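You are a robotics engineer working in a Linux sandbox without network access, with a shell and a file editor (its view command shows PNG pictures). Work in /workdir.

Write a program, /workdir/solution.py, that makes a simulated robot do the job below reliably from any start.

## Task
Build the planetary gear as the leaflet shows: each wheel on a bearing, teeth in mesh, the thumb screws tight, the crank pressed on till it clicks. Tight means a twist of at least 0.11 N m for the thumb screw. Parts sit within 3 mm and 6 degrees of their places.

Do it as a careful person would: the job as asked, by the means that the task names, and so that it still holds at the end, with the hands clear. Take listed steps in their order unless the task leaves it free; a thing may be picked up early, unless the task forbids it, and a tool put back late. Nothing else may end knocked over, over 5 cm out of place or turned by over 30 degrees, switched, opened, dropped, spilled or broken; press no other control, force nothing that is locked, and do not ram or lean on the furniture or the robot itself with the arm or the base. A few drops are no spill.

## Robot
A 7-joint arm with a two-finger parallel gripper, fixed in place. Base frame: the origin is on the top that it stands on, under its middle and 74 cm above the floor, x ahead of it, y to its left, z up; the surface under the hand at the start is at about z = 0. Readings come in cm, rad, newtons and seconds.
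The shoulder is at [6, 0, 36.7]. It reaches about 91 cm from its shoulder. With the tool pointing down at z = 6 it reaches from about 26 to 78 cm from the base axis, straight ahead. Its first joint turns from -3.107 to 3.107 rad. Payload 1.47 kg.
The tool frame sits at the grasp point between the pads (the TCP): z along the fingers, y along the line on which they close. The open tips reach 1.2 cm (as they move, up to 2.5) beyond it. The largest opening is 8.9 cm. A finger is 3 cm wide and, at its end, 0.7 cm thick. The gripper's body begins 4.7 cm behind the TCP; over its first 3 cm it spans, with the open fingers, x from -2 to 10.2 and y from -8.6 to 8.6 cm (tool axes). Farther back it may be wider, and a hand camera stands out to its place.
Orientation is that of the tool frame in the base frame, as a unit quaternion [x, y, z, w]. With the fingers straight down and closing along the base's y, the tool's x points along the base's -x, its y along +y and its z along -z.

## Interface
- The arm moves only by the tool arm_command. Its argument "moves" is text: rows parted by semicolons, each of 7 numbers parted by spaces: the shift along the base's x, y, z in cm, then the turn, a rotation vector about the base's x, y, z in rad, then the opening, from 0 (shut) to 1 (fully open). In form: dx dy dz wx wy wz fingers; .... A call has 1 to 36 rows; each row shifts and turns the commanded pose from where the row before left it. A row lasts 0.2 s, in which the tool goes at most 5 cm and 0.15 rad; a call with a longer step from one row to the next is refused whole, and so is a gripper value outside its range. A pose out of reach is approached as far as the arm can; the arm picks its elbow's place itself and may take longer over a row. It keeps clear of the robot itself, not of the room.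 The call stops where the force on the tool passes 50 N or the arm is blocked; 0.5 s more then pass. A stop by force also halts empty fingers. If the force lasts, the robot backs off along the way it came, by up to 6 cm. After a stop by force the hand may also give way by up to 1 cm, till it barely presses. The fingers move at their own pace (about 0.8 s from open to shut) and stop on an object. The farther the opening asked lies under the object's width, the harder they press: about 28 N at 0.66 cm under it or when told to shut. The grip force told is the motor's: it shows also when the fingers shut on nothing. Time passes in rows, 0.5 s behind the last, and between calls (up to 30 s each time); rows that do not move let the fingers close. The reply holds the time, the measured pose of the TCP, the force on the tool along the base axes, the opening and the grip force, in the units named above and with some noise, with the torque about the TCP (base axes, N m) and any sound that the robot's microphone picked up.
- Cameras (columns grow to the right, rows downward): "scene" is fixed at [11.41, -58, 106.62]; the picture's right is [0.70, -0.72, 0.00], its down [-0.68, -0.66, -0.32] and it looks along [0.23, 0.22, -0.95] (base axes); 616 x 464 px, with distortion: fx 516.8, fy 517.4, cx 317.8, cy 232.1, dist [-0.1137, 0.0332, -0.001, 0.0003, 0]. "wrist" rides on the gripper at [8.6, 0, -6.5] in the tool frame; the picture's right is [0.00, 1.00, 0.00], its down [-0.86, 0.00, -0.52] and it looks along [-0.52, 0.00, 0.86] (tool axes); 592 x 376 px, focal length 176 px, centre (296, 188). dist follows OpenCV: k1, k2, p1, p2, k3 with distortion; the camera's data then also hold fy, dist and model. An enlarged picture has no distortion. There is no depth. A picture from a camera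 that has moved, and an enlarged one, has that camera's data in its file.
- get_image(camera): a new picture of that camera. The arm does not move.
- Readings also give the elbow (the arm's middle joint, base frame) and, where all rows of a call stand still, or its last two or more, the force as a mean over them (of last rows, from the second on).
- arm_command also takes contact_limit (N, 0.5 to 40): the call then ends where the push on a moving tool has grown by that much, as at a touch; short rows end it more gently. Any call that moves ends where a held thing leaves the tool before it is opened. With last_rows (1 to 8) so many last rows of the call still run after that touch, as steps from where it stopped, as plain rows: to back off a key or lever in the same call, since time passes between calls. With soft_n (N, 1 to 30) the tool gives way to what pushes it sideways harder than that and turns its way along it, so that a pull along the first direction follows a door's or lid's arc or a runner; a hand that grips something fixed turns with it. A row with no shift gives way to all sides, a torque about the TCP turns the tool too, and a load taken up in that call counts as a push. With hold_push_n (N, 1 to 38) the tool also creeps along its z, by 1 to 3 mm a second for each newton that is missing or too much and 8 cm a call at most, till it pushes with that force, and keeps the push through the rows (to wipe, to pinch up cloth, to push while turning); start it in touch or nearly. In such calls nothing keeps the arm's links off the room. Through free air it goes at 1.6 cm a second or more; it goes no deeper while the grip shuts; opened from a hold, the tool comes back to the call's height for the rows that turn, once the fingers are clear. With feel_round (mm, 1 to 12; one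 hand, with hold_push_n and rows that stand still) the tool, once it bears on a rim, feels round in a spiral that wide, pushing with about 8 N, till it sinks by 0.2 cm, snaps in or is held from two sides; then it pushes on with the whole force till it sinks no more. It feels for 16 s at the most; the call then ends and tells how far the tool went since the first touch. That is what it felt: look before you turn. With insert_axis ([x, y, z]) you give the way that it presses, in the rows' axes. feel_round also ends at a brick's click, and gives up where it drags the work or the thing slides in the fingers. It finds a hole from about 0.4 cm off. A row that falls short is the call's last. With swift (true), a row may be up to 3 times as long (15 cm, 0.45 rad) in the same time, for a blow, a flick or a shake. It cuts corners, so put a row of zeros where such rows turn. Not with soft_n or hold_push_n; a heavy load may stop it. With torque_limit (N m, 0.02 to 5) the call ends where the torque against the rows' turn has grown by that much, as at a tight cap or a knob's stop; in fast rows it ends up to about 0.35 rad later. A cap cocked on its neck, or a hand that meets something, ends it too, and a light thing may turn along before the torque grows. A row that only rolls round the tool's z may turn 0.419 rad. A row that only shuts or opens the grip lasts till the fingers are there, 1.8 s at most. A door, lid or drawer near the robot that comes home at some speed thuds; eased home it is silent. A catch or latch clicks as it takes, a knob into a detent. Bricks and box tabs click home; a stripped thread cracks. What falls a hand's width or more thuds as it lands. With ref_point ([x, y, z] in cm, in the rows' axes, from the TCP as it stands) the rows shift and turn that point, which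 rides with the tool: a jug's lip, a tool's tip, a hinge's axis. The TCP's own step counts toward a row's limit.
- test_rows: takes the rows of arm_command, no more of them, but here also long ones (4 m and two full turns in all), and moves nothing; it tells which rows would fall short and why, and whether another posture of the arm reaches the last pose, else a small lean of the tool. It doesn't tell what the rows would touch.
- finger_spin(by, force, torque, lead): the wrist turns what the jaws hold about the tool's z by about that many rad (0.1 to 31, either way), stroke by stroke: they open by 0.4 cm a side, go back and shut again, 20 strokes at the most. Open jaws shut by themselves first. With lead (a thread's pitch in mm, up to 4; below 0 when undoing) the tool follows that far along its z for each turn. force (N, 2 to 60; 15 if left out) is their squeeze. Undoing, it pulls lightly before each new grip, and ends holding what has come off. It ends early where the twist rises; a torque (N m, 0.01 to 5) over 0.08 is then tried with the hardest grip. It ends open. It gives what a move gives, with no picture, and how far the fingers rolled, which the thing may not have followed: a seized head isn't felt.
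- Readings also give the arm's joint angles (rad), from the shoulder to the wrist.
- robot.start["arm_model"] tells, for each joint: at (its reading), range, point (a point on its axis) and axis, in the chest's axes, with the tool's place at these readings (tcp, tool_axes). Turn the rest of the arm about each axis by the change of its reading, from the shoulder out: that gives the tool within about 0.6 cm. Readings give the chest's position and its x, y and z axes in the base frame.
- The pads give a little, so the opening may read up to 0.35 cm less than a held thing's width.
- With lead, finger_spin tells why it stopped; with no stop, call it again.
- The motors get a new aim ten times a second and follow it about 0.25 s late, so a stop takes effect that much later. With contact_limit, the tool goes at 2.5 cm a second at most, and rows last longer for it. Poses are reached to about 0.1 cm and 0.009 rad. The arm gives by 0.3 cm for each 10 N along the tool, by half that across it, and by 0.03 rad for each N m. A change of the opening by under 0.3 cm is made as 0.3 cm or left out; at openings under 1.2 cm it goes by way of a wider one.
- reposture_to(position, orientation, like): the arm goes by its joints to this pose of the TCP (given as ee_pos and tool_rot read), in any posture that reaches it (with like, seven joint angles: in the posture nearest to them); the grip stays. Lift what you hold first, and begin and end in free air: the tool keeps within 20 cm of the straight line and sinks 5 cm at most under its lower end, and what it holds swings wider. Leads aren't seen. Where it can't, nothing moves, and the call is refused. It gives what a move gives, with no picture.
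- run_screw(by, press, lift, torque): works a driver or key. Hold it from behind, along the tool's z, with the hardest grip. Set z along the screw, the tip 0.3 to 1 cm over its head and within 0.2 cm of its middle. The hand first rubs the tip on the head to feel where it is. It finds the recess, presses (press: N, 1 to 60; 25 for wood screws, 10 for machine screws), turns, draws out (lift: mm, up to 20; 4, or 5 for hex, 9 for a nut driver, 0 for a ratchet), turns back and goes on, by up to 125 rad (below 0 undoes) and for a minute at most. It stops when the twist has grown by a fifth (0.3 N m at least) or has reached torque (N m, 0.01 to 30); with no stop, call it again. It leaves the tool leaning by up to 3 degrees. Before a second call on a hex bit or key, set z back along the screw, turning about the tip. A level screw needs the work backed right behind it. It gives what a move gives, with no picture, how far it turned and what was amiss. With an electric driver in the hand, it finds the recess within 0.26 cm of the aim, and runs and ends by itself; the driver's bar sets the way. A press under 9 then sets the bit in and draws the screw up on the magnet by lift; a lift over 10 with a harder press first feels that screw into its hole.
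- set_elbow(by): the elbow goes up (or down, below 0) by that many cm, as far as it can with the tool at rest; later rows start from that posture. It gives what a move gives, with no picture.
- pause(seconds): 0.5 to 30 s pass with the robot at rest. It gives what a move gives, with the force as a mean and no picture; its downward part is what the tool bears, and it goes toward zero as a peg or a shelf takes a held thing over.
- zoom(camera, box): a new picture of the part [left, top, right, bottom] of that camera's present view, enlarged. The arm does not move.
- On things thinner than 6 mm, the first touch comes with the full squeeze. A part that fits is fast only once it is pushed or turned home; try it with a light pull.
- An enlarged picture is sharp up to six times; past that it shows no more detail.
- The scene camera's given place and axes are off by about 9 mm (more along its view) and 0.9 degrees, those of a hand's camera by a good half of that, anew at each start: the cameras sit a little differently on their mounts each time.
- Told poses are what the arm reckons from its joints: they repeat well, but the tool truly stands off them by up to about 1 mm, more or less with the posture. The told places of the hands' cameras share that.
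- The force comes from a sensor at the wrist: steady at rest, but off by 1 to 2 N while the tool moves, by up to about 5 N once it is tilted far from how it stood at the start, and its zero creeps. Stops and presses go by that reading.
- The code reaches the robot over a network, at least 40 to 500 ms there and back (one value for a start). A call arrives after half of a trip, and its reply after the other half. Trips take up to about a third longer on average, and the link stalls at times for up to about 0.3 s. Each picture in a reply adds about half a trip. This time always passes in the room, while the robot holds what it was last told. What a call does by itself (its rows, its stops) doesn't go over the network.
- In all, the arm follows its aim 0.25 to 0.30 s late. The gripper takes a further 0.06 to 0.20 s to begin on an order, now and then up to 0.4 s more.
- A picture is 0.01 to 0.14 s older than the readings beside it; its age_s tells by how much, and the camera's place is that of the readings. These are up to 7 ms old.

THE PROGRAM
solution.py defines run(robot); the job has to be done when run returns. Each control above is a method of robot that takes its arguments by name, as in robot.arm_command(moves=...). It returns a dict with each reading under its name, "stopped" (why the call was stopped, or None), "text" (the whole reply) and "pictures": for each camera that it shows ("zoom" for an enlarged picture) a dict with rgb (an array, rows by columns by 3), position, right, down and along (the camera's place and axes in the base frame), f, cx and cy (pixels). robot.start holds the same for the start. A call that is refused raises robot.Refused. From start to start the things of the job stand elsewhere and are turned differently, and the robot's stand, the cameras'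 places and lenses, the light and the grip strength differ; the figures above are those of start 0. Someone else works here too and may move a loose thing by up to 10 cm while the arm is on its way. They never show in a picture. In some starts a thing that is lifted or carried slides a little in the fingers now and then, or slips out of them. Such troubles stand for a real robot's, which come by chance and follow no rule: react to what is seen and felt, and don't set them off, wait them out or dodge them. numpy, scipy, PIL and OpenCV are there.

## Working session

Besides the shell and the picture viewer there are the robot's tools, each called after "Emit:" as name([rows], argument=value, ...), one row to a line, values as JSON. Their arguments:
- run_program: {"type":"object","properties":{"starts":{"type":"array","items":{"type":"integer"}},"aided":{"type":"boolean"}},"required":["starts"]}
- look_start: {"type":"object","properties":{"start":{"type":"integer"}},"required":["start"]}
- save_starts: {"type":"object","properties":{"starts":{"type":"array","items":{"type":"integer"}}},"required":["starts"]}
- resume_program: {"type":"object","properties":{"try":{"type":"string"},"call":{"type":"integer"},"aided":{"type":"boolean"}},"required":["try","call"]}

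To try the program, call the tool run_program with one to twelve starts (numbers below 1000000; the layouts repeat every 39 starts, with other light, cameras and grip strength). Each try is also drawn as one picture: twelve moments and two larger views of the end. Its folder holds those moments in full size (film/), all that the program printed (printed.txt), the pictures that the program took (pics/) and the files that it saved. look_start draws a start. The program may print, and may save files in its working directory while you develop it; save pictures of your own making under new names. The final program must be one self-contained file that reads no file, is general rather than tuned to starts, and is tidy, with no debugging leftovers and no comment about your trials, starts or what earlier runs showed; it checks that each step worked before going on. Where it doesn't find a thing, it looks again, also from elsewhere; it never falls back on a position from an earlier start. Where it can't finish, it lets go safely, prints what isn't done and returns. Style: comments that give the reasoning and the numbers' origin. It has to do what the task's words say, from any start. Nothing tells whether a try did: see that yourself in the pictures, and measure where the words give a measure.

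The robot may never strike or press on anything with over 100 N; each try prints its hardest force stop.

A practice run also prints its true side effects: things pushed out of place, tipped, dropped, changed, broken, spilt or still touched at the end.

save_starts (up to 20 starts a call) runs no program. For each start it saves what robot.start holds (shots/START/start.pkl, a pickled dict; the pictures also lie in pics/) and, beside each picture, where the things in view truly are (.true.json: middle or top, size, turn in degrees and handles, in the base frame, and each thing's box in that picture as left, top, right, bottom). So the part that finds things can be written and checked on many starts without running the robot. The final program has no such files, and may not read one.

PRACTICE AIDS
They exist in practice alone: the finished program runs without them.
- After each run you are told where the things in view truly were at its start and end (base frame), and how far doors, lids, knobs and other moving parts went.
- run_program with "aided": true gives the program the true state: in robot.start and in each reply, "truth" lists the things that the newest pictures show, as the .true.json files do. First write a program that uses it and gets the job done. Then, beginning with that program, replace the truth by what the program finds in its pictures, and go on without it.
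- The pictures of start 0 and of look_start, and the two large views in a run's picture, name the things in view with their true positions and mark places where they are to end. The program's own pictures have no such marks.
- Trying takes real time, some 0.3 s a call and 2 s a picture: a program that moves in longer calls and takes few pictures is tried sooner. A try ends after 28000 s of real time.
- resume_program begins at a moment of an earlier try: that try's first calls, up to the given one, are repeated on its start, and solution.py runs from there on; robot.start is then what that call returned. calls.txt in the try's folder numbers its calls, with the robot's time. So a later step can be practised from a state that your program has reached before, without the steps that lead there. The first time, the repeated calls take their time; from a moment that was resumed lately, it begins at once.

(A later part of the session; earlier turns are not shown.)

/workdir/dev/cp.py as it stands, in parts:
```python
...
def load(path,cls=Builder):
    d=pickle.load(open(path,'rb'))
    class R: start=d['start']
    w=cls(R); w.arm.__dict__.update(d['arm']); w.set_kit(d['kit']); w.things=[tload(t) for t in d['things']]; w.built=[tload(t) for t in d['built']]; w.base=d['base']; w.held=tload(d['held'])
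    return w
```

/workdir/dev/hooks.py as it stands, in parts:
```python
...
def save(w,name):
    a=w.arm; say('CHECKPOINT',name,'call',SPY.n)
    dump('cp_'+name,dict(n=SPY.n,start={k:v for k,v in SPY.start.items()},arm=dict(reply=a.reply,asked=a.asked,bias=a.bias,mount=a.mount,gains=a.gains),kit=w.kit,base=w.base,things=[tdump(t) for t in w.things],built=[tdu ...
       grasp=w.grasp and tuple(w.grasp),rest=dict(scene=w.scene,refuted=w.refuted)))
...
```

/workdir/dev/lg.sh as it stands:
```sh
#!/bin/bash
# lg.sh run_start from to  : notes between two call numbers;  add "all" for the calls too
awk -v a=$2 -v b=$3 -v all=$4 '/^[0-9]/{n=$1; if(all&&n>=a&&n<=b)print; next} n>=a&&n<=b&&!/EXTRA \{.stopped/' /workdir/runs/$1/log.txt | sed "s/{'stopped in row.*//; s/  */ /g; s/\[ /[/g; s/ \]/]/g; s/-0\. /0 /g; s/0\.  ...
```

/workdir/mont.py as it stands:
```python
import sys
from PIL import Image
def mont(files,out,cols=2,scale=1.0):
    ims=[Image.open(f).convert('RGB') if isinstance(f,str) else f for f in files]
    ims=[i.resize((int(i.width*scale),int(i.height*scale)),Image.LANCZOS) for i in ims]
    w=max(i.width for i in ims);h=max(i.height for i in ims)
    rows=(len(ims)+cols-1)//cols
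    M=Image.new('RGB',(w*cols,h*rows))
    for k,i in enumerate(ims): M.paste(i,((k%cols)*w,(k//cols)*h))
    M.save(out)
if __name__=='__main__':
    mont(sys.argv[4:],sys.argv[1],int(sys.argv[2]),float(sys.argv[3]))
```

```bash
cd /workdir; ls runs | tail -15; grep -n "finger_" runs/017_start45/log.txt | cut -c1-520 | head; grep -n "finger_" runs/017_start2/log.txt | cut -c1-520 | head -8
```

```text
016_start45
016_start51
016_start56
017_start0
017_start10
017_start13
017_start15
017_start17
017_start19
017_start2
017_start3
017_start4
017_start45
017_start51
017_start8
1160:769 finger_ 1 {'by': 31 'torque': 0.16 'lead': 0.8} t1213.9 [49.04 1.54 9.98] F[0.6 1.6 0.7] T[0.01 0.05 0.01] o8.91 g0.1 q[1.0 0.6 -0.9 2.3 0.9 0.6 2.8] fingers rolled: 14.155 | strokes: 7 {'fingers rolled': 14.155 'strokes': 7}
1192:795 finger_ 1 {'by': 31 'torque': 0.16 'lead': 0.8} t1314.4 [47.95 0.33 10.01] F[0.2 -0.4 0.0] T[0.05 0.02 0.01] o2.81 g0.1 q[0.9 0.5 -0.8 2.4 0.7 0.5 3.1] fingers rolled: 20.595 | strokes: 7 {'fingers rolled': 20.595 'strokes': 7}
1196:797 finger_ 1 {'by': 31 'torque': 0.16 'lead': 0.8} t1347.1 [47.98 0.3 9.99] F[0.2 -0.4 0.1] T[0.07 0.01 0.01] o2.84 g0.0 q[0.3 0.3 -0.2 2.4 0.2 0.4 0.5] fingers rolled: 3.176 | strokes: 4 | stopped: the twist at the wrist rose to the torque asked for {'fingers rolled': 3.176 'strokes': 4}
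1372:919 finger_ 1 {'by': 31 'torque': 0.16 'lead': 0.8} t1621.9 [45.09 -5.18 9.9] F[0.2 -0.4 0.1] T[0.08 0.03 0.02] o2.81 g0.1 q[0.6 0.3 -0.7 2.5 0.6 0.4 3.1] fingers rolled: 20.071 | strokes: 7 {'fingers rolled': 20.071 'strokes': 7}
1376:921 finger_ 1 {'by': 31 'torque': 0.16 'lead': 0.8} t1682.0 [45.07 -5.15 9.71] F[0.2 -0.5 0.1] T[0.08 0.03 0.01] o2.81 g0.1 q[0.7 0.4 -0.7 2.5 0.6 0.4 3.1] fingers rolled: 15.708 | strokes: 6 {'fingers rolled': 15.708 'strokes': 6}
1380:923 finger_ 1 {'by': 31 'torque': 0.16 'lead': 0.8} t1706.1 [45.06 -5.1 9.61] F[0.2 -0.4 0.2] T[0.05 0.03 0.01] o2.71 g0.0 q[0.2 0.3 -0.3 2.5 0.3 0.4 1.2] fingers rolled: 1.885 | strokes: 3 | stopped: the twist at the wrist rose to the torque asked for {'fingers rolled': 1.885 'strokes': 3}
993:680 finger_ 1 {'by': 31 'torque': 0.16 'lead': 0.8} t1025.4 [35.23 -33.17 10.01] F[-0.3 0.3 -0.4] T[-0.05 -0.04 0.0] o2.85 g0.0 q[0.2 0.6 -1.0 2.3 0.9 0.7 2.9] fingers rolled: 20.595 | strokes: 7 {'fingers rolled': 20.595 'strokes': 7}
997:682 finger_ 1 {'by': 31 'torque': 0.16 'lead': 0.8} t1102.3 [35.17 -33.19 10.04] F[-0.2 0.4 -0.4] T[-0.06 -0.02 -0.01] o2.81 g0.0 q[-0.2 0.4 -0.6 2.3 0.5 0.5 1.1] fingers rolled: 17.506 | strokes: 8 | stopped: the twist at the wrist rose to the torque asked for {'fingers rolled': 17.506 'strokes': 8}
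1086:748 finger_ 1 {'by': 31 'torque': 0.16 'lead': 0.8} t1271.9 [29.12 -34.83 10.02] F[-0.4 0.8 -0.7] T[-0.12 -0.06 0.0] o2.85 g0.0 q[0.0 0.5 -0.9 2.4 0.8 0.6 2.9] fingers rolled: 20.071 | strokes: 7 {'fingers rolled': 20.071 'strokes': 7}
1090:750 finger_ 1 {'by': 31 'torque': 0.16 'lead': 0.8} t1332.2 [29.13 -34.83 10.05] F[-0.2 0.6 -0.5] T[-0.07 -0.02 0.0] o2.85 g0.1 q[0.1 0.6 -1.0 2.4 0.9 0.6 2.8] fingers rolled: 15.708 | strokes: 6 {'fingers rolled': 15.708 'strokes': 6}
1094:752 finger_ 1 {'by': 31 'torque': 0.16 'lead': 0.8} t1356.0 [29.14 -34.83 10.02] F[-0.1 1.2 -0.2] T[-0.18 -0.01 0.0] o2.81 g0.1 q[-0.3 0.4 -0.6 2.4 0.5 0.5 1.0] fingers rolled: 1.885 | strokes: 3 | stopped: the twist at the wrist rose to the torque asked for {'fingers rolled': 1.885 'strokes': 3}
1179:812 finger_ 1 {'by': 31 'torque': 0.16 'lead': 0.8} t1514.2 [33.57 -39.09 10.1] F[-0.3 0.6 0.0] T[-0.08 -0.05 0.01] o2.81 g0.1 q[-0.1 0.7 -0.9 2.2 0.8 0.7 2.9] fingers rolled: 19.024 | strokes: 7 {'fingers rolled': 19.024 'strokes': 7}
1183:814 finger_ 1 {'by': 31 'torque': 0.16 'lead': 0.8} t1584.6 [33.6 -39.12 9.99] F[-0.4 0.3 0.0] T[-0.04 -0.05 -0.01] o2.74 g0.1 q[-0.0 0.7 -0.9 2.1 0.9 0.7 2.8] fingers rolled: 18.675 | strokes: 7 {'fingers rolled': 18.675 'strokes': 7}
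1187:816 finger_ 1 {'by': 31 'torque': 0.16 'lead': 0.8} t1605.1 [33.61 -39.13 9.98] F[-0.5 0.4 0.4] T[-0.05 -0.06 0.0] o2.85 g0.1 q[-0.5 0.5 -0.4 2.2 0.4 0.5 0.3] fingers rolled: 0.175 | strokes: 2 | stopped: the twist at the wrist rose to the torque asked for {'fingers rolled': 0.175 'strokes': 2}
```

```bash
cd /workdir; for s in 45 3 8 10 15; do echo "== $s"; cat runs/017_start$s/printed.txt | cut -c1-400; done
```

```text
== 45
start 45
bearing: the bearing stopped 3.0 cm above its place
0 215; 1 301; 2 369; 3 445; 4 493; 5 545; 6 590; 7 675; 8 734; 9 804; 10 840; 11 920; 12 959; screw: the screw has slipped out of the fingers
screw: the screw has got away from the fingers
13 1349; 14 1708; END Hopeless('no screw is to be found') 
== 3
start 3
0 149; bearing: the bearing stopped 3.6 cm above its place
bearing: there is nowhere to put the bearing down
bearing: there is nowhere to put the bearing down
bearing: there is nowhere to put the bearing down
bearing: there is nowhere to put the bearing down
bearing: there is nowhere to put the bearing down
bearing: there is nowhere to put the bearing down
bearing: there is nowhere to put the bearing down
END Trouble('the bearing could not be fitted') 
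there is nowhere to put the bearing down
== 8
start 8
0 184; 1 303; 2 384; 3 481; 4 537; 5 598; 6 654; 7 713; 8 766; 9 844; 10 890; 11 932; 12 972; 13 1170; screw: the screw has shifted in the fingers past measuring
14 1430; 15 1683; crank: the crank stopped 1.2 cm above its place
END Hopeless('no crank is to be found') 
== 10
start 10
0 157; 1 230; 2 297; 3 368; 4 418; planet: the fingers met something above the planet
5 542; 6 594; 7 644; 8 683; 9 722; 10 828; 11 866; 12 935; 13 1131; screw: the fingers closed to 1.4 cm on the screw
14 1436; screw: the screw has slipped out of the fingers
END Hopeless('no screw is to be found') 
== 15
start 15
0 149; 1 238; 2 316; 3 405; 4 462; 5 517; 6 578; 7 638; 8 681; spacer: the spacer is no longer where it was
9 743; 10 784; 11 860; 12 900; 13 1134; 14 1401; screw: the fingers closed to 1.4 cm on the screw
screw: the fingers cannot get at the screw
screw: the fingers cannot get at the screw
screw: the fingers cannot get at the screw
screw: the fingers cannot get at the screw
screw: the fingers cannot get at the screw
screw: the fingers cannot get at the screw
screw: the fingers cannot get at the screw
END Trouble('the screw could not be fitted') 
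```

```bash
cd /workdir; grep -n "TROUBLE\|CHECKPOINT 1[3-6]" runs/017_start45/log.txt; W=230 dev/lg.sh 017_start45 640 760 | head -70
```

```text
107:# TROUBLE the bearing stopped 3.0 cm above its place
984:# CHECKPOINT 13 call 663
1045:# TROUBLE the screw has slipped out of the fingers
1164:# TROUBLE the screw has got away from the fingers
1202:# CHECKPOINT 14 call 799
1386:# CHECKPOINT 15 call 925
# examine 640 carrier 0.98 merit 1.0 [18.46 3.49 0.85] tilt 0.0
# plan carrier direct ('cost', 0.0, 'open', 3.2, 'z.up', -1.0, 'cam', 0.0)
# fit 643 carrier 1.0 [0.04 -0.01 0 0 0 0.]
# picked carrier 2.01 [0.02 0 -0.01 0 -0.01 -0.01]
# goal 0.65
# fit 649 carrier 0.96 [-0.02 -0.01 -0.03 0 -0.01 -0.01]
# fit 649 carrier 0.95 [0 -0.02 -0.06 0 -0.01 -0.01]
# locate 650 [0.02 -0.01 -0.01] 0.0 1.0
# lowered 0.53 [0 0.01]
# stir 0.18 [-0.06 -0.03 -0.24] [0.6 0.5 -0.1]
# lowered -0.06 [-0.01 0.01]
# step -0.07 [0.3 -0.4 3.2] [50.73 -3.6] 2.01
# worked carrier -0.07
# fit 662 carrier 0.83 [-0.11 0 -0.08 0.01 0 0.]
# confirm carrier 0.83 0.19
# BUILT carrier t 958.9 base [-0.59 0.21 0.01] 0.02
# CHECKPOINT 13 call 663
# examine 668 screw 0.81 merit 2.17 [19.04 -15.44 1.73] tilt 90.0
# plan screw direct None
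# plan screw lying ('cost', 0.56, 'open', 3.1, 'z.up', -1.0, 'cam', 0.0)
# fit 671 screw 0.69 [-0.04 0.06 0 0 0 0.01]
# picked screw 1.82 [0.01 0 0.04 0 0 -0.]
# goal 0.15
# fit 678 screw 0.48 [0.09 0.03 0 0 -0.03 0.01]
# fit 678 screw 0.48 [0.14 0.03 -0.05 0 -0.04 0.]
# fit 678 screw 0.39 [0 0 -0.17 0 0.17 0.]
# fit 678 screw 0.45 [0.07 0.02 -0.01 0 -0.14 0.01]
# fit 678 screw 0.47 [0.16 -0.08 -0.06 0 -0.03 -0.01]
# fit 678 screw 0.38 [0.01 0 -0.18 0 0.17 0.01]
# fit 678 screw 0.44 [0.16 -0.09 -0.08 0 -0.13 -0.]
# fit 678 screw 0.47 [0.23 -0.08 -0.12 0 -0.04 -0.02]
# fit 678 screw 0.38 [0.09 -0.08 -0.25 0 0.16 -0.04]
# fit 678 screw 0.45 [0.22 0.03 -0.15 0 -0.15 0.01]
# fit 678 screw 0.03 [-0.01 -0.01 -1.08 0 0.02 0.]
# fit 678 screw 0.04 [-0.11 -0.01 -1.13 0 0.18 0.]
# fit 678 screw 0.07 [-0.07 -0.01 -1.25 0 -0.14 0.01]
# fit 678 screw 0.48 [0.01 0.02 0.05 0 -0.04 0.02]
# examine 687 screw 0.82 merit 1.0 [14.06 0.81 1.75] tilt 90.0
# plan screw direct ('cost', 1.32, 'open', 3.1, 'z.up', -0.71, 'cam', 0.71)
# fit 691 screw 0.84 [0.03 -0.03 0 0 0 0.]
# picked screw 1.85 [-0.01 0 0.08 0 0 0.]
# goal 1.27
# TROUBLE the screw has slipped out of the fingers
# survey 6 [('cra', 6, -13, 1.0), ('scr', 25, 10, 2.2), ('scr', 12, 3, 2.1), ('scr', 12, 10, 2.1), ('scr', -11, -15, 1.8), ('scr', 9, -16, 1.7), ('scr', -17, -15, 1.6)]
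# examine 716 screw 0.83 merit 2.21 [24.66 11.49 1.75] tilt 90.0
# plan screw direct None
# plan screw lying ('cost', 0.56, 'open', 3.1, 'z.up', -1.0, 'cam', 0.0)
# fit 719 screw 0.63 [0.05 0.09 0 0 0 -0.03]
# picked screw 1.82 [0 0 0.05 0 0 0.]
# goal 0.11
# fit 728 screw 0.47 [-0.03 0.04 -0.08 0 -0.04 0.02]
# fit 728 screw 0.47 [0.02 0.04 -0.13 0 -0.04 0.01]
# fit 728 screw 0.42 [-0.05 0.03 -0.23 0 0.09 0.03]
# fit 728 screw 0.47 [0.07 0.03 -0.15 0 -0.12 0.02]
# fit 728 screw 0.47 [0.1 0.04 -0.21 0 -0.04 0.01]
# fit 728 screw 0.36 [0.05 -0.02 -0.37 0 0.16 -0.01]
# fit 728 screw 0.44 [0.12 0 -0.23 0 -0.15 -0.01]
# fit 728 screw 0.47 [0.18 -0.06 -0.25 0 -0.03 -0.02]
# fit 728 screw 0.41 [0.22 -0.05 -0.44 0 0.09 -0.]
# fit 728 screw 0.44 [0.2 0 -0.3 0 -0.15 -0.01]
# fit 728 screw 0.46 [0.23 -0.08 -0.31 0 -0.04 -0.01]
# fit 728 screw 0.44 [0.31 -0.04 -0.51 0 0.07 -0.]
# fit 728 screw 0.04 [-0.14 0.11 -1.28 0 -0.15 0.01]
# fit 728 screw 0.47 [0 0.03 -0.11 0 -0.05 0.02]
# examine 737 screw 0.84 merit 1.0 [16.06 -1.25 1.73] tilt 90.0
# plan screw direct ('cost', 1.96, 'open', 3.1, 'z.up', -0.71, 'cam', 0.71)
# fit 741 screw 0.83 [0.01 -0.01 0 0 0 0.]
# picked screw 1.85 [0.07 0 -0.01 0 0.01 -0.]
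# goal 3.11
# fit 750 screw 0.47 [0.17 0 0.01 0 0.02 0.]
```

```bash
cd /workdir; grep -n "TROUBLE\|CHECKPOINT 1[3-6]" runs/017_start10/log.txt; W=230 dev/lg.sh 017_start10 800 1100 | grep -v "survey 1 \[\]" | head -70
```

```text
464:# TROUBLE the fingers met something above the planet
931:# CHECKPOINT 13 call 626
984:# CHECKPOINT 14 call 662
1003:# TROUBLE the fingers closed to 1.4 cm on the screw
1110:# CHECKPOINT 15 call 756
1132:# TROUBLE the screw has slipped out of the fingers
# examine 802 screw 0.34 merit 1.07 [-5.54 -13.21 1.75] tilt 90.0
# survey 4 [('cra', -3, -14, 0.9), ('scr', -11, -15, 1.8), ('scr', -16, -15, 1.6), ('scr', -5, -12, 1.2)]
# examine 814 screw 0.31 merit 1.76 [-11.9 -13.93 0.98] tilt 64.17
# survey 2 [('cra', -3, -14, 0.9), ('scr', -11, -15, 0.4), ('scr', -16, -15, 1.7), ('scr', -5, -12, 1.2)]
# examine 822 screw 0.31 merit 1.66 [-17.65 -14.32 0.98] tilt 64.17
# survey 2 [('scr', -22, -15, 1.7), ('scr', -11, -15, 0.4), ('scr', -27, -15, 1.7), ('scr', -16, -15, 0.4)]
# examine 830 screw 0.3 merit 1.74 [-23.23 -14.37 0.98] tilt 64.17
# survey 2 [('scr', -22, -15, 0.4), ('scr', -27, -15, 1.7), ('scr', -11, -15, 0.4), ('scr', -16, -15, 0.4)]
# examine 838 screw 0.3 merit 1.72 [-28.7 -14.16 0.98] tilt 64.17
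# survey 2 [('scr', -28, -15, 0.4), ('scr', -11, -15, 0.4), ('scr', -22, -15, 0.4), ('scr', -16, -15, 0.4)]
# examine 847 screw 0.34 merit 0.49 [11.43 -3.03 1.] tilt 64.17
# examine 851 screw 0.31 merit 0.44 [-28.64 -14.09 0.98] tilt 64.17
# examine 855 screw 0.29 merit 0.44 [-12. -13.91 0.99] tilt 64.17
# examine 859 screw 0.29 merit 0.43 [-23.32 -14.6 0.99] tilt 64.17
# examine 863 screw 0.3 merit 0.43 [-17.82 -14.57 0.99] tilt 64.17
# survey 1 [('cra', -3, -14, 0.9)]
# examine 897 screw 0.21 merit 0.2 [59.15 -4.76 0.93] tilt 90.0
# examine 901 screw 0.2 merit 0.2 [59.81 -9.23 0.21] tilt 64.17
# examine 905 screw 0.22 merit 0.2 [59.97 -4.73 0.21] tilt 64.17
# examine 909 screw 0.34 merit 0.12 [11.63 -2.02 0.99] tilt 64.17
# examine 913 screw 0.3 merit 0.11 [-10.58 -13.69 0.98] tilt 64.17
# examine 918 screw 0.3 merit 0.11 [-28.69 -14.09 0.98] tilt 64.17
# examine 922 screw 0.3 merit 0.1 [-23.33 -14.31 1.] tilt 64.17
# examine 926 screw 0.3 merit 0.1 [-17.65 -14.06 1.] tilt 64.17
# survey 1 [('cra', -3, -14, 0.9)]
# examine 936 screw 0.35 merit 0.03 [11.52 -2.98 0.98] tilt 64.17
# survey 1 [('scr', -5, -12, 1.1)]
# examine 946 screw 0.34 merit 1.14 [-5.45 -13.27 1.75] tilt 90.0
# survey 4 [('cra', -3, -14, 0.9)]
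# examine 958 screw 0.3 merit 0.03 [-11.01 -16.35 1.] tilt 64.17
# examine 962 screw 0.3 merit 0.03 [-17.48 -13.97 0.98] tilt 64.17
# examine 974 screw 0.31 merit 0.03 [-20.73 -15.34 0.98] tilt 64.17
# examine 978 screw 0.31 merit 0.03 [-28.98 -15.18 0.98] tilt 64.17
# survey 1 [('cra', -3, -14, 0.9), ('scr', -5, -10, 0.3)]
# examine 987 screw 0.32 merit 0.26 [-2.03 -8.75 3.75] tilt 90.0
# examine 1003 screw 0.24 merit 0.2 [41.58 -24.68 0.22] tilt 64.17
# examine 1008 screw 0.25 merit 0.2 [44.91 -25.15 0.21] tilt 64.17
```

```bash
cd /workdir; sed -n 1030,1046p runs/017_start45/log.txt | cut -c1-330; echo; sed -n 1110,1145p runs/017_start10/log.txt | cut -c1-330; ls runs/017_start10 | grep -v "^ex\|^fit\|^loc\|^cp_\|^head"; ls runs/017_start10/film
```

```text
# plan screw direct ('cost', 1.32, 'open', 3.1, 'z.up', -0.71, 'cam', 0.71)
688 arm_com 1  t1003.9 [62.8 -2.01 10.53] F[0.3 -0.3 -0.1] T[0.05 0.02 0.0] o3.17 g0.0 q[-0.3 0.7 0.3 1.8 -0.2 0.7 -0.9]  
689 repostu 1  t1008.5 [62.81 -1.98 10.55] F[0.4 -0.2 -0.1] T[0.03 0.05 0.0] o3.17 g0.0 q[-0.2 0.7 0.2 1.8 -0.2 0.7 2.5]  
690 arm_com 8  t1011.0 [64.13 1.27 7.9] F[0.3 -0.3 -0.3] T[-0.01 0.05 0.0] o3.17 g0.0 q[0.2 1.3 -0.0 0.8 -0.5 1.6 2.5]  
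691 zoom
# fit 691 screw 0.84 [ 0.03 -0.03  0.   -0.   -0.    0.  ]
692 arm_com 1  t1012.5 [64.07 1.13 5.75] F[-0.3 -0.7 -0.9] T[-0.01 0.04 0.03] o3.17 g0.2 q[0.2 1.3 -0.0 0.8 -0.5 1.6 2.5]  
693 arm_com 6 {'contact_limit': 4} t1014.4 [64.18 1.24 3.68] F[0.4 -0.2 -0.1] T[-0.01 0.06 -0.01] o3.14 g0.0 q[0.3 1.4 -0.0 0.8 -0.5 1.6 2.5]  
694 arm_com 1  t1015.6 [64.17 1.25 3.72] F[0.0 0.4 0.8] T[-0.03 0.09 -0.02] o1.85 g27.6 q[0.3 1.4 -0.0 0.8 -0.5 1.6 2.5]  
# picked screw 1.85 [-0.01 -0.    0.08 -0.   -0.    0.  ]
695 arm_com 3  t1017.0 [64.11 1.21 5.44] F[0.3 -0.4 -0.7] T[-0.02 0.06 -0.01] o1.85 g27.9 q[0.3 1.3 -0.0 0.8 -0.5 1.6 2.5]  
# goal 1.27
696 arm_com 1  t1018.8 [64.16 1.13 8.43] F[0.3 -0.3 -0.5] T[-0.01 0.05 -0.01] o1.85 g28.0 q[0.3 1.2 -0.0 0.9 -0.5 1.6 2.5]  
697 repostu 1  t1023.4 [64.06 1.16 8.32] F[0.4 -0.2 -0.2] T[-0.01 0.06 -0.02] o0.0 g20.1 q[0.2 1.2 -0.0 0.9 -0.5 1.6 -0.3] stopped: the held thing left the tool 
698 arm_com 6  t1026.1 [49.62 2.69 15.66] F[0.4 -0.5 -0.4] T[0.0 0.09 -0.04] o0.0 g20.0 q[0.1 0.7 0.1 1.6 -0.3 1.6 -0.2]  
# TROUBLE the screw has slipped out of the fingers
699 arm_com 1  t1027.0 [49.6 2.68 16.13] F[0.4 -0.3 -0.6] T[-0.01 0.11 -0.03] o0.0 g19.9 q[0.1 0.7 0.1 1.6 -0.3 1.6 -0.2]  

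# CHECKPOINT 15 call 756
757 arm_com 1  t1437.7 [45.26 -8.99 13.85] F[0.5 -0.5 0.2] T[0.08 0.06 0.0] o8.88 g0.0 q[0.2 0.2 -0.4 2.5 0.2 0.5 1.2]  
758 arm_com 6  t1439.7 [63.96 -0.55 10.26] F[0.2 -0.4 0.3] T[0.06 -0.01 0.0] o8.88 g0.1 q[0.2 0.7 -0.3 1.8 0.3 0.7 1.4]  
759 zoom
760 arm_com 3  t1441.4 [64.36 -7.71 10.55] F[0.4 -0.3 0.4] T[0.05 0.05 0.0] o8.88 g0.1 q[0.1 0.7 -0.3 1.7 0.3 0.7 1.3]  
761 zoom
# examine 761 screw 0.75 merit 1.91 [15.68 -1.03  0.98] tilt 64.17
# plan screw direct ('cost', 1.26, 'open', 3.1, 'z.up', -0.5, 'cam', 0.87)
762 arm_com 1  t1445.3 [64.36 -7.69 10.57] F[0.5 -0.2 0.5] T[0.03 0.06 0.0] o3.08 g0.0 q[0.1 0.7 -0.3 1.7 0.3 0.7 1.3]  
763 repostu 1  t1450.1 [64.36 -7.64 10.56] F[0.4 -0.1 0.4] T[0.02 0.05 0.0] o3.08 g0.2 q[0.1 0.7 -0.3 1.7 0.3 0.7 -2.2]  
764 arm_com 10  t1452.9 [64.08 -8.54 7.82] F[-0.1 -0.6 -0.1] T[0.09 -0.03 0.01] o3.08 g0.1 q[-0.3 0.8 -0.0 1.7 0.9 0.8 -2.2]  
765 zoom
# fit 765 screw 0.92 [ 0.03 -0.01  0.   -0.    0.   -0.03]
766 arm_com 1  t1454.2 [63.75 -9.55 5.81] F[0.1 -0.9 0.1] T[0.12 -0.01 0.02] o3.08 g0.1 q[-0.3 0.8 -0.0 1.7 0.9 0.8 -2.2]  
767 arm_com 6 {'contact_limit': 4} t1456.2 [63.35 -10.23 3.85] F[0.3 -0.8 0.1] T[0.11 0.02 0.04] o3.08 g0.0 q[-0.3 0.9 -0.0 1.7 0.9 0.8 -2.3]  
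768 arm_com 1  t1457.6 [63.34 -10.22 3.87] F[0.1 -0.9 0.4] T[0.13 0.03 0.05] o1.84 g27.9 q[-0.3 0.9 -0.0 1.7 0.9 0.8 -2.3]  
# picked screw 1.84 [-0.03  0.   -0.05 -0.01 -0.    0.  ]
769 arm_com 3  t1459.0 [63.53 -9.49 5.52] F[0.2 -1.0 -0.2] T[0.13 0.01 0.04] o1.84 g28.1 q[-0.3 0.8 -0.0 1.7 0.9 0.8 -2.2]  
# goal 0.31
770 arm_com 1  t1460.2 [63.55 -9.49 7.45] F[0.3 -0.7 -0.3] T[0.11 0.01 0.04] o1.84 g27.9 q[-0.3 0.8 -0.0 1.7 0.9 0.8 -2.2]  
771 repostu 1  t1462.6 [63.65 -9.52 7.63] F[0.1 -0.5 0.2] T[0.07 0.0 0.0] o0.0 g22.5 q[-0.1 0.7 -0.2 1.8 0.7 0.6 -1.0] stopped: the held thing left the tool 
772 arm_com 22  t1467.9 [53.18 -9.3 15.77] F[0.5 0.1 0.4] T[-0.02 0.03 0.03] o0.0 g22.6 q[0.1 0.7 -0.4 1.6 0.3 1.4 -0.1]  
# TROUBLE the screw has slipped out of the fingers
773 arm_com 1  t1468.9 [53.18 -9.29 16.21] F[0.4 0.1 -0.1] T[-0.02 0.05 0.02] o0.0 g22.6 q[0.1 0.7 -0.4 1.6 0.3 1.5 -0.1]  
774 arm_com 1  t1470.8 [53.18 -9.29 16.23] F[0.6 0.1 0.1] T[-0.01 0.07 0.02] o8.88 g0.0 q[0.1 0.7 -0.4 1.6 0.3 1.5 -0.1]  
775 arm_com 9  t1473.6 [30.47 -21.29 21.48] F[0.5 -0.1 0.3] T[0.02 0.05 -0.01] o8.88 g0.0 q[-0.2 -0.4 -0.6 2.7 -0.3 0.8 -0.2]  
776 zoom
777 arm_com 5  t1476.1 [46.86 -20.59 21.38] F[0.3 0.0 0.1] T[0.0 0.03 0.0] o8.88 g0.0 q[-0.0 0.1 -0.5 2.2 0.1 0.8 -0.3]  
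778 zoom
779 arm_com 6  t1478.7 [62.96 -20.18 21.54] F[0.7 -0.3 -0.2] T[0.04 0.08 0.0] o8.88 g0.0 q[-0.1 0.6 -0.3 1.6 0.2 1.0 -0.2]  
780 zoom
781 arm_com 6  t1481.2 [63.18 3.08 21.49] F[0.5 -0.6 0.3] T[0.06 0.06 0.01] o8.88 g0.0 q[0.3 0.5 -0.3 1.8 0.2 0.9 0.2]  
782 zoom
783 arm_com 6  t1483.7 [47.11 3.33 21.48] F[0.4 -0.2 0.5] T[0.05 0.04 0.0] o8.88 g0.1 q[0.4 -0.0 -0.3 2.4 -0.0 0.7 0.3]  
784 zoom
785 arm_com 5  t1486.0 [31.09 3.16 21.49] F[0.2 0.2 0.4] T[-0.02 0.04 0.0] o8.88 g0.1 q[0.3 -0.6 -0.2 2.9 -0.2 0.8 0.5]  
after12.pkl
after12.png
after3.pkl
after3.png
after7.pkl
after7.png
after8.pkl
after8.png
calls.txt
film
film.png
log.txt
pics
printed.txt
solution.py
teeth404.pkl
teeth404.png
teeth438.pkl
teeth438.png
00_0s.png
01_49s.png
02_98s.png
03_171s.png
04_267s.png
05_415s.png
06_606s.png
07_748s.png
08_922s.png
09_1251s.png
10_1594s.png
11_1890s.png
```

```bash
cd /workdir; ls runs/017_start10/pics | wc -l; ls runs/017_start10/pics | sed -n 1,6p; grep -n "^78[0-9]\|^79" runs/017_start10/calls.txt | head -20; W=260 dev/lg.sh 017_start10 772 802
```

```text
562
000_scene.json
000_scene.png
000_wrist.json
000_wrist.png
003_zoom.json
003_zoom.png
79:79 124.5 s arm_command
780:780 1483.7 s arm_command
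781:781 1483.9 s zoom
782:782 1486.0 s arm_command
783:783 1486.2 s zoom
784:784 1489.4 s arm_command
785:785 1489.6 s zoom
786:786 1491.1 s arm_command
787:787 1491.3 s zoom
788:788 1495.2 s arm_command
789:789 1495.4 s zoom
790:790 1497.6 s arm_command
791:791 1497.8 s zoom
792:792 1500.2 s arm_command
793:793 1500.4 s zoom
794:794 1502.7 s arm_command
795:795 1502.9 s zoom
796:796 1505.7 s arm_command
797:797 1506.0 s zoom
798:798 1507.7 s arm_command
# TROUBLE the screw has slipped out of the fingers
# survey 6 [('cra', -3, -14, 0.9), ('scr', 13, -3, 2.0)]
# examine 790 screw 0.37 merit 2.0 [11.46 -2.69 1.02] tilt 64.17
# survey 4 [('cra', -3, -14, 0.9), ('scr', 13, -3, 0.5), ('scr', -4, -10, 1.1)]
# examine 802 screw 0.34 merit 1.07 [-5.54 -13.21 1.75] tilt 90.0
```

```bash
cd /workdir; ls runs/017_start10/ex790*; python3 - <<'E'
import pickle,numpy as np
from PIL import Image
d=pickle.load(open('runs/017_start10/ex790.pkl','rb'))
a=[v['picture']['rgb'] for v in d['views']]
import glob
f=sorted(glob.glob('runs/017_start45/ex*.pkl'),key=lambda s:int(s.split('ex')[-1][:-4]))
print([x.split('/')[-1] for x in f][-25:])
Image.fromarray(np.hstack(a)).save('v/a.png')
E
W=200 dev/lg.sh 017_start45 925 1000 | head -20
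```

```text
runs/017_start10/ex790.jpg
runs/017_start10/ex790.pkl
['ex930.pkl', 'ex939.pkl', 'ex949.pkl', 'ex957.pkl', 'ex965.pkl', 'ex974.pkl', 'ex988.pkl', 'ex992.pkl', 'ex996.pkl', 'ex1000.pkl', 'ex1004.pkl', 'ex1039.pkl', 'ex1043.pkl', 'ex1047.pkl', 'ex1052.pkl', 'ex1056.pkl', 'ex1060.pkl', 'ex1064.pkl', 'ex1068.pkl', 'ex1077.pkl', 'ex1085.pkl', 'ex1089.pkl', 'ex1095.pkl', 'ex1109.pkl', 'ex1113.pkl']
# BUILT screw t 1708.1 base [-0.36 -1.08 -0.04] 0.05
# CHECKPOINT 15 call 925
# examine 930 screw 0.23 merit 1.77 [-15.16 -15.11 1.] tilt 64.17
# survey 2 [('scr', -17, -15, 0.5), ('scr', -11, -15, 1.8), ('scr', -28, -15, 1.8), ('scr', -22, -15, 1.7)]
# examine 939 screw 0.22 merit 1.79 [-10.99 -13.58 1.] tilt 64.17
# survey 3 [('cra', 6, -13, 0.9), ('scr', -28, -15, 1.8), ('scr', -11, -15, 0.4), ('scr', -17, -15, 0.4), ('scr', -22, -15, 1.7), ('scr', 8, -16, 1.7)]
# examine 949 screw 0.22 merit 1.82 [-26.41 -14.17 0.98] tilt 64.17
# survey 2 [('scr', -28, -15, 0.4), ('scr', -11, -15, 0.4), ('scr', -22, -15, 1.7), ('scr', -17, -15, 0.4)]
# examine 957 screw 0.22 merit 1.72 [8.43 -14.12 1.76] tilt 90.0
# survey 2 [('cra', 6, -13, 0.9), ('scr', 8, -16, 0.4)]
# examine 965 screw 0.22 merit 1.7 [-21.61 -16.3 0.98] tilt 64.17
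# survey 2 [('scr', -11, -15, 0.4), ('scr', -28, -15, 0.4), ('scr', -22, -15, 0.4), ('scr', -17, -15, 0.4)]
# examine 974 screw 0.27 merit 0.54 [13.11 2.52 0.99] tilt 64.17
# survey 4 [('cra', 6, -13, 0.9), ('scr', 8, -16, 0.4)]
# examine 988 screw 0.25 merit 0.44 [9.1 -14. 1.] tilt 64.17
# examine 992 screw 0.21 merit 0.43 [-11.55 -13.77 0.98] tilt 64.17
# examine 996 screw 0.23 merit 0.42 [-27.73 -16.46 1.] tilt 64.17
# examine 1000 screw 0.23 merit 0.41 [-23.36 -14.93 0.99] tilt 64.17
```

View /workdir/v/a.png

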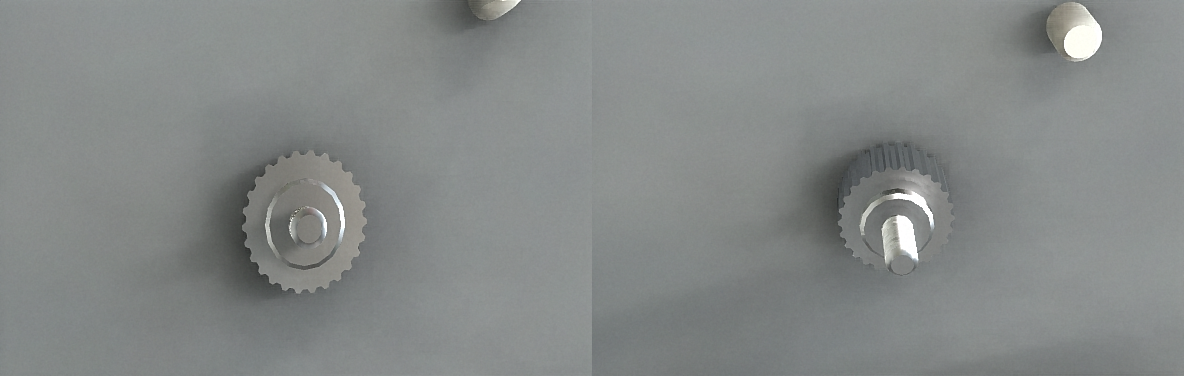

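```bash
cd /workdir; grep -n "examine.* screw" runs/017_start45/log.txt | sed -n 1,8p | cut -c1-120; grep "examine.* screw" runs/017_start45/log.txt | tail -42 | awk '$9>11 && $9<15' | head -3;  W=200 dev/lg.sh 017_start8 905 1100 | grep -v "survey 1 \[\]"| head -60
```

```text
990:# examine 668 screw 0.81 merit 2.17 [ 19.04 -15.44   1.73] tilt 90.0
1029:# examine 687 screw 0.82 merit 1.0 [14.06  0.81  1.75] tilt 90.0
1065:# examine 716 screw 0.83 merit 2.21 [24.66 11.49  1.75] tilt 90.0
1106:# examine 737 screw 0.84 merit 1.0 [16.06 -1.25  1.73] tilt 90.0
1208:# examine 804 screw 0.26 merit 2.1 [10.78  4.01  0.99] tilt 64.17
1222:# examine 816 screw 0.82 merit 2.06 [10.33 10.47  1.78] tilt 90.0
1392:# examine 930 screw 0.23 merit 1.77 [-15.16 -15.11   1.  ] tilt 64.17
1403:# examine 939 screw 0.22 merit 1.79 [-10.99 -13.58   1.  ] tilt 64.17
# examine 716 screw 0.83 merit 2.21 [24.66 11.49  1.75] tilt 90.0
# examine 905 crank 0.43 merit 0.23 [17.73 3.35 4.05] tilt 91.03
# examine 909 crank 0.33 merit 0.15 [38.09 0.48 3.27] tilt 146.38
# examine 915 crank 0.43 merit 0.06 [17.92 3.36 4.06] tilt 91.69
# survey 1 [('spa', 2, 0, 0.4)]
# examine 925 crank 0.27 merit 0.03 [38.31 0.36 2.9] tilt 155.26
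# survey 1 [('scr', -11, -15, 1.8), ('scr', -16, -15, 1.7)]
# survey 1 [('scr', -22, -15, 1.7), ('scr', -27, -15, 1.6)]
# survey 1 [('scr', -17, -15, 1.8), ('scr', -11, -15, 1.7)]
# survey 1 [('scr', -22, -15, 1.5), ('scr', -28, -15, 1.5)]
```

```bash
cd /workdir; grep -n "TROUBLE\|CHECKPOINT 16" runs/017_start8/log.txt;  W=200 dev/lg.sh 017_start8 815 905 | grep -v "survey 1 \[\]"| tail -42; python3 - <<'E'
import pickle,numpy as np
from PIL import Image
rows=[]
for f in ['runs/017_start45/ex804.pkl','runs/017_start8/ex905.pkl']:
    d=pickle.load(open(f,'rb'))
    rows.append(np.hstack([v['picture']['rgb'] for v in d['views']]))
Image.fromarray(np.vstack(rows)).save('v/a.png')
E
```

```text
972:# TROUBLE the screw has shifted in the fingers past measuring
1148:# CHECKPOINT 16 call 767
1267:# TROUBLE the crank stopped 1.2 cm above its place
# fit 818 crank 0.76 [0.01 -0.06 0 0 0 0.01]
# picked crank 2.49 [-0.05 0 0.05 0 0 0.]
# goal 1.55
# fit 827 crank 0.83 [-0.04 -0.02 0.02 0 0 0.01]
# fit 827 crank 0.79 [-0.01 -0.02 0 0 -0.01 0.01]
# locate 828 [-0.09 -0.02 -0.] -0.0 0.9
# lowered 1.23 [-0.03 -0.06]
# stir 0.18 [0.03 -0.02 -0.01] [0 0 5.4]
# lowered 1.22 [-0.03 -0.08]
# stir 0.26 [-0.03 0 -0.01] [0.4 0 5.3]
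# lowered 1.24 [-0.11 -0.09]
# stir 0.34 [-0.05 0.03 -0.01] [0 -0.5 5.3]
# lowered 1.24 [-0.18 -0.08]
# step 1.24 [-0.4 0.3 3.7] [42.92 -1.98] 2.49
# step 1.23 [0.4 -0.5 8.9] [42.89 -1.95] 2.49
# step 1.23 [-0.2 0.7 11.5] [42.91 -1.96] 2.49
# worked crank 1.23
# TROUBLE the crank stopped 1.2 cm above its place
# examine 860 crank 0.42 merit 1.0 [18.03 3.36 3.79] tilt 92.6
# survey 4 []
# survey 1 [('scr', -11, -15, 1.6), ('scr', -16, -15, 1.6)]
# survey 1 [('scr', -28, -15, 1.8), ('scr', -22, -15, 1.7)]
# examine 905 crank 0.43 merit 0.23 [17.73 3.35 4.05] tilt 91.03
```

View /workdir/v/a.png

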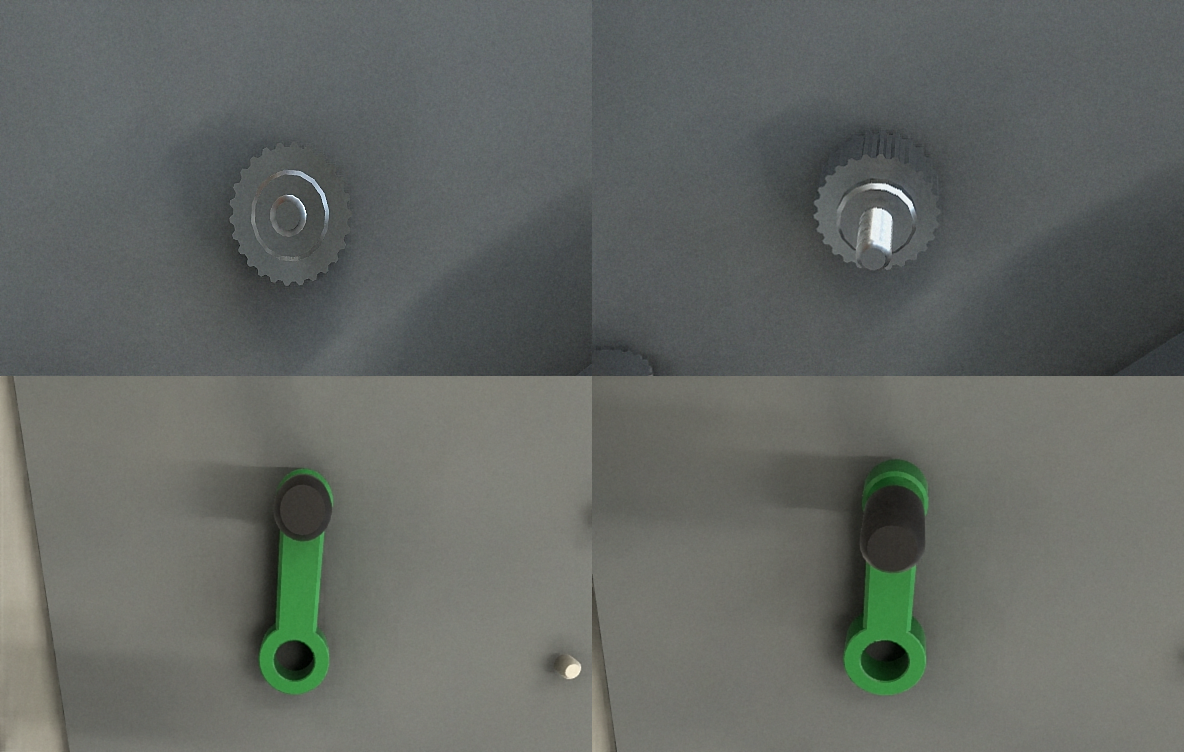

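```bash
cd /workdir; grep -n "TROUBLE\|CHECKPOINT 1[45]" runs/017_start15/log.txt | head -5; n=$(grep -n "closed to 1.4" runs/017_start15/log.txt | head -1 | cut -d: -f1); sed -n $((n-22)),$((n+28))p runs/017_start15/log.txt | cut -c1-210; echo; sed -n 985,1003p runs/017_start10/log.txt | cut -c1-210
```

```text
666:# TROUBLE the spacer is no longer where it was
941:# CHECKPOINT 14 call 635
1040:# CHECKPOINT 15 call 705
1058:# TROUBLE the fingers closed to 1.4 cm on the screw
1075:# TROUBLE the fingers cannot get at the screw
# head 704 0.77 [-0.08  0.01  5.6 ]
# spun the twist at the wrist rose to the torque asked for 2.32 3
705 arm_com 3  t1401.4 [27.96 -34.17 13.94] F[0.1 0.4 1.0] T[-0.07 0.05 -0.02] o2.81 g0.1 q[-0.1 0.3 -0.9 2.5 0.4 0.5 1.3]  
# BUILT screw t 1401.4 base [-1.16 -0.92  0.  ] -0.15
# CHECKPOINT 15 call 705
706 arm_com 1  t1403.0 [27.96 -34.19 13.91] F[0.0 0.4 0.9] T[-0.07 0.04 -0.02] o8.88 g0.0 q[-0.1 0.3 -0.9 2.5 0.4 0.5 1.3]  
707 arm_com 12  t1407.1 [40.42 -61.43 9.59] F[0.0 0.3 0.6] T[-0.04 0.03 -0.01] o8.88 g0.0 q[-0.8 1.2 -0.5 0.9 0.5 1.1 0.9]  
708 zoom
709 arm_com 4  t1409.3 [33.34 -66.0 9.77] F[0.3 0.4 1.1] T[-0.08 0.07 -0.01] o8.88 g0.1 q[-1.0 1.3 -0.4 0.7 0.4 1.2 0.4]  
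710 zoom
# examine 710 screw 0.91 merit 2.01 [ 23.85 -22.51   0.93] tilt 90.0
# plan screw direct None
# plan screw lying ('cost', 3.5, 'open', 3.72, 'z.up', -0.96, 'cam', 0.3)
711 arm_com 1  t1415.8 [33.25 -66.09 9.76] F[0.2 0.5 0.9] T[-0.09 0.07 -0.01] o3.67 g0.1 q[-1.0 1.3 -0.4 0.7 0.4 1.2 0.4]  
712 arm_com 5  t1417.6 [34.89 -69.04 7.06] F[-0.2 0.3 1.2] T[0.0 0.04 -0.01] o3.67 g0.0 q[-0.9 1.2 -0.4 1.1 0.4 0.7 0.3]  
713 zoom
# fit 713 screw 0.89 [-0.   -0.04  0.    0.    0.   -0.01]
714 arm_com 1  t1419.4 [34.89 -69.1 4.91] F[0.0 0.4 0.4] T[-0.04 0.05 -0.02] o3.67 g0.0 q[-0.9 1.3 -0.4 1.0 0.4 0.6 0.3]  
715 arm_com 4 {'contact_limit': 4} t1421.0 [34.96 -69.09 3.58] F[-0.2 -0.1 1.3] T[0.01 0.06 -0.03] o3.67 g0.1 q[-0.9 1.3 -0.4 1.0 0.4 0.6 0.3]  
716 arm_com 1  t1422.5 [35.0 -69.07 3.53] F[0.7 0.7 2.3] T[0.0 0.03 -0.01] o1.44 g27.9 q[-0.9 1.3 -0.4 1.0 0.4 0.6 0.3]  
# picked screw 1.44 [-0.02  0.    0.02  0.    0.   -0.  ]
717 arm_com 1  t1424.1 [34.99 -69.07 3.57] F[-1.1 0.7 2.2] T[0.0 0.02 0.01] o3.72 g0.1 q[-0.9 1.3 -0.4 1.0 0.4 0.6 0.3]  
# TROUBLE the fingers closed to 1.4 cm on the screw
718 arm_com 8  t1426.6 [35.0 -69.05 14.99] F[0.3 0.4 0.6] T[-0.02 0.08 -0.03] o3.72 g0.1 q[-0.9 1.1 -0.4 1.1 0.3 0.8 0.3]  
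719 arm_com 1  t1428.2 [35.01 -69.06 14.94] F[0.0 0.4 0.7] T[-0.02 0.06 -0.02] o8.88 g0.0 q[-0.9 1.1 -0.4 1.1 0.3 0.8 0.3]  
720 arm_com 7  t1431.3 [35.16 -52.53 19.65] F[-0.1 0.4 0.7] T[-0.04 0.04 -0.02] o8.88 g0.0 q[-0.7 0.5 -0.4 1.9 0.3 0.5 0.1]  
721 zoom
722 arm_com 8  t1435.3 [46.48 -63.65 19.64] F[-0.2 0.4 0.9] T[-0.04 0.03 -0.01] o8.88 g0.1 q[-0.8 1.0 -0.3 1.0 0.3 0.9 0.2]  
723 zoom
# survey 2 [('scr', 24, -22, 1.9)]
724 arm_com 5  t1438.4 [32.56 -60.01 9.51] F[0.2 0.4 0.9] T[-0.05 0.07 -0.01] o8.88 g0.1 q[-0.9 1.0 -0.3 1.3 0.3 0.9 0.0]  
725 zoom
726 arm_com 3  t1440.6 [26.0 -61.89 9.49] F[-0.3 0.5 0.5] T[-0.07 0.01 -0.01] o8.88 g0.0 q[-1.0 0.9 -0.3 1.4 0.4 0.9 -0.1]  
727 zoom
# examine 727 screw 0.86 merit 1.9 [ 23.8  -23.06   0.23] tilt 64.17
# plan screw direct None
# plan screw lying None
# plan screw direct None
# plan screw lying None
# TROUBLE the fingers cannot get at the screw
728 arm_com 4  t1446.9 [26.07 -61.91 15.01] F[-0.1 0.3 0.9] T[-0.04 0.03 -0.01] o8.88 g0.1 q[-1.0 0.9 -0.4 1.4 0.3 1.0 -0.1]  
729 arm_com 6  t1449.0 [32.34 -56.17 21.53] F[-0.1 0.8 0.4] T[-0.1 0.02 0.01] o8.88 g0.1 q[-0.9 0.6 -0.3 1.5 0.2 1.0 -0.4]  
730 zoom
731 arm_com 4  t1451.4 [42.87 -65.65 19.72] F[0.3 0.2 1.5] T[-0.01 0.09 -0.01] o8.88 g0.1 q[-0.9 1.0 -0.2 1.0 0.3 0.9 -0.3]  
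732 zoom
# survey 2 [('scr', 24, -22, 1.9)]
733 arm_com 5  t1454.5 [28.93 -62.04 9.32] F[-0.1 0.5 0.8] T[-0.07 0.03 -0.01] o8.88 g0.1 q[-1.0 1.0 -0.2 1.3 0.3 0.9 -0.5]  
734 zoom
735 arm_com 6  t1457.2 [35.86 -65.85 9.63] F[0.0 0.4 1.1] T[-0.06 0.02 0.0] o8.88 g0.0 q[-1.1 1.4 -0.3 0.5 0.3 1.3 -0.1]  
736 zoom
# examine 736 screw 0.77 merit 1.88 [ 23.83 -23.13   0.18] tilt 64.17

663 arm_com 1  t1132.2 [48.38 -3.56 14.01] F[0.4 0.0 -0.1] T[0.0 0.05 0.0] o8.88 g0.0 q[0.2 0.2 -0.3 2.4 0.2 0.5 0.9]  
664 arm_com 11  t1136.0 [71.46 -21.0 9.64] F[0.1 -0.2 0.1] T[0.03 0.01 0.0] o8.88 g0.0 q[-0.2 1.1 -0.2 1.1 0.2 1.0 0.7]  
665 zoom
666 arm_com 3  t1137.9 [65.78 -24.18 10.08] F[0.2 -0.1 0.1] T[0.02 0.03 0.0] o8.88 g0.0 q[-0.2 0.9 -0.2 1.4 0.2 0.9 0.6]  
667 zoom
# examine 667 screw 1.01 merit 1.0 [ 26.32 -22.86   0.92] tilt 90.0
# plan screw direct None
# plan screw lying ('cost', 3.5, 'open', 3.72, 'z.up', -0.96, 'cam', 0.3)
668 arm_com 1  t1144.8 [65.77 -24.29 10.02] F[0.2 -0.1 0.0] T[0.01 0.02 0.0] o3.75 g0.0 q[-0.2 0.9 -0.2 1.4 0.2 0.9 0.6]  
669 arm_com 10  t1147.7 [75.64 -28.97 7.02] F[-0.3 -0.6 0.1] T[0.09 -0.05 0.03] o3.75 g0.0 q[-0.4 1.2 -0.1 1.1 0.1 0.6 -0.1]  
670 zoom
# fit 670 screw 0.97 [-0.09  0.    0.    0.    0.   -0.02]
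671 arm_com 1  t1149.2 [75.67 -28.89 4.96] F[0.1 -0.6 -0.1] T[0.08 0.01 0.01] o3.75 g0.0 q[-0.4 1.2 -0.1 1.0 0.1 0.6 -0.1]  
672 arm_com 4 {'contact_limit': 4} t1150.7 [75.68 -29.0 3.59] F[-0.3 -0.2 1.2] T[0.08 0.01 0.03] o3.75 g0.1 q[-0.4 1.3 -0.1 1.0 0.1 0.6 -0.1]  
673 arm_com 1  t1151.7 [75.64 -28.92 3.62] F[0.3 -1.2 2.9] T[0.09 -0.04 -0.01] o3.75 g0.1 q[-0.4 1.3 -0.1 1.0 0.1 0.6 -0.1]  
674 arm_com 1  t1153.3 [75.62 -28.71 3.68] F[0.1 0.8 4.1] T[0.09 -0.04 0.01] o1.4 g28.1 q[-0.4 1.2 -0.1 1.0 0.1 0.6 -0.1]  
# picked screw 1.4 [-0.06  0.    0.15  0.   -0.    0.  ]
675 arm_com 1  t1155.1 [75.58 -28.7 3.66] F[-0.1 -0.4 0.0] T[0.07 -0.02 0.02] o3.75 g0.0 q[-0.3 1.2 -0.1 1.0 0.1 0.6 -0.1]  
# TROUBLE the fingers closed to 1.4 cm on the screw
```

```bash
cd /workdir; python3 mont.py v/a.png 2 0.5 runs/017_start15/ex710.jpg runs/017_start15/fit713.jpg runs/017_start15/ex727.jpg runs/017_start10/fit670.jpg; W=200 dev/lg.sh 017_start10 675 720 | head -30
```

```text
# TROUBLE the fingers closed to 1.4 cm on the screw
# survey 2 [('scr', 27, -21, 2.2)]
# examine 685 screw 0.89 merit 2.16 [26.21 -22.96 0.93] tilt 90.0
# plan screw direct None
# plan screw lying ('cost', 3.5, 'open', 3.72, 'z.up', -0.96, 'cam', 0.3)
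# fit 688 screw 0.96 [-0.06 -0.04 0 0 0 -0.01]
# picked screw 2.51 [-0.04 0 0.13 0 0 -0.]
# goal 0.26
# fit 695 screw 0.89 [-0.02 -0.09 -0.08 0 0 0.01]
# fit 695 screw 0.89 [0 -0.11 -0.11 0 0 0.02]
# examine 704 screw 0.92 merit 1.0 [22.33 3.06 1.75] tilt 90.0
# plan screw direct ('cost', 1.32, 'open', 3.1, 'z.up', -0.62, 'cam', 0.79)
# fit 708 screw 0.95 [0.02 -0.03 0 0 0 0.]
# picked screw 1.84 [-0.02 0 0.01 0 0.01 0.]
# goal 0.49
```

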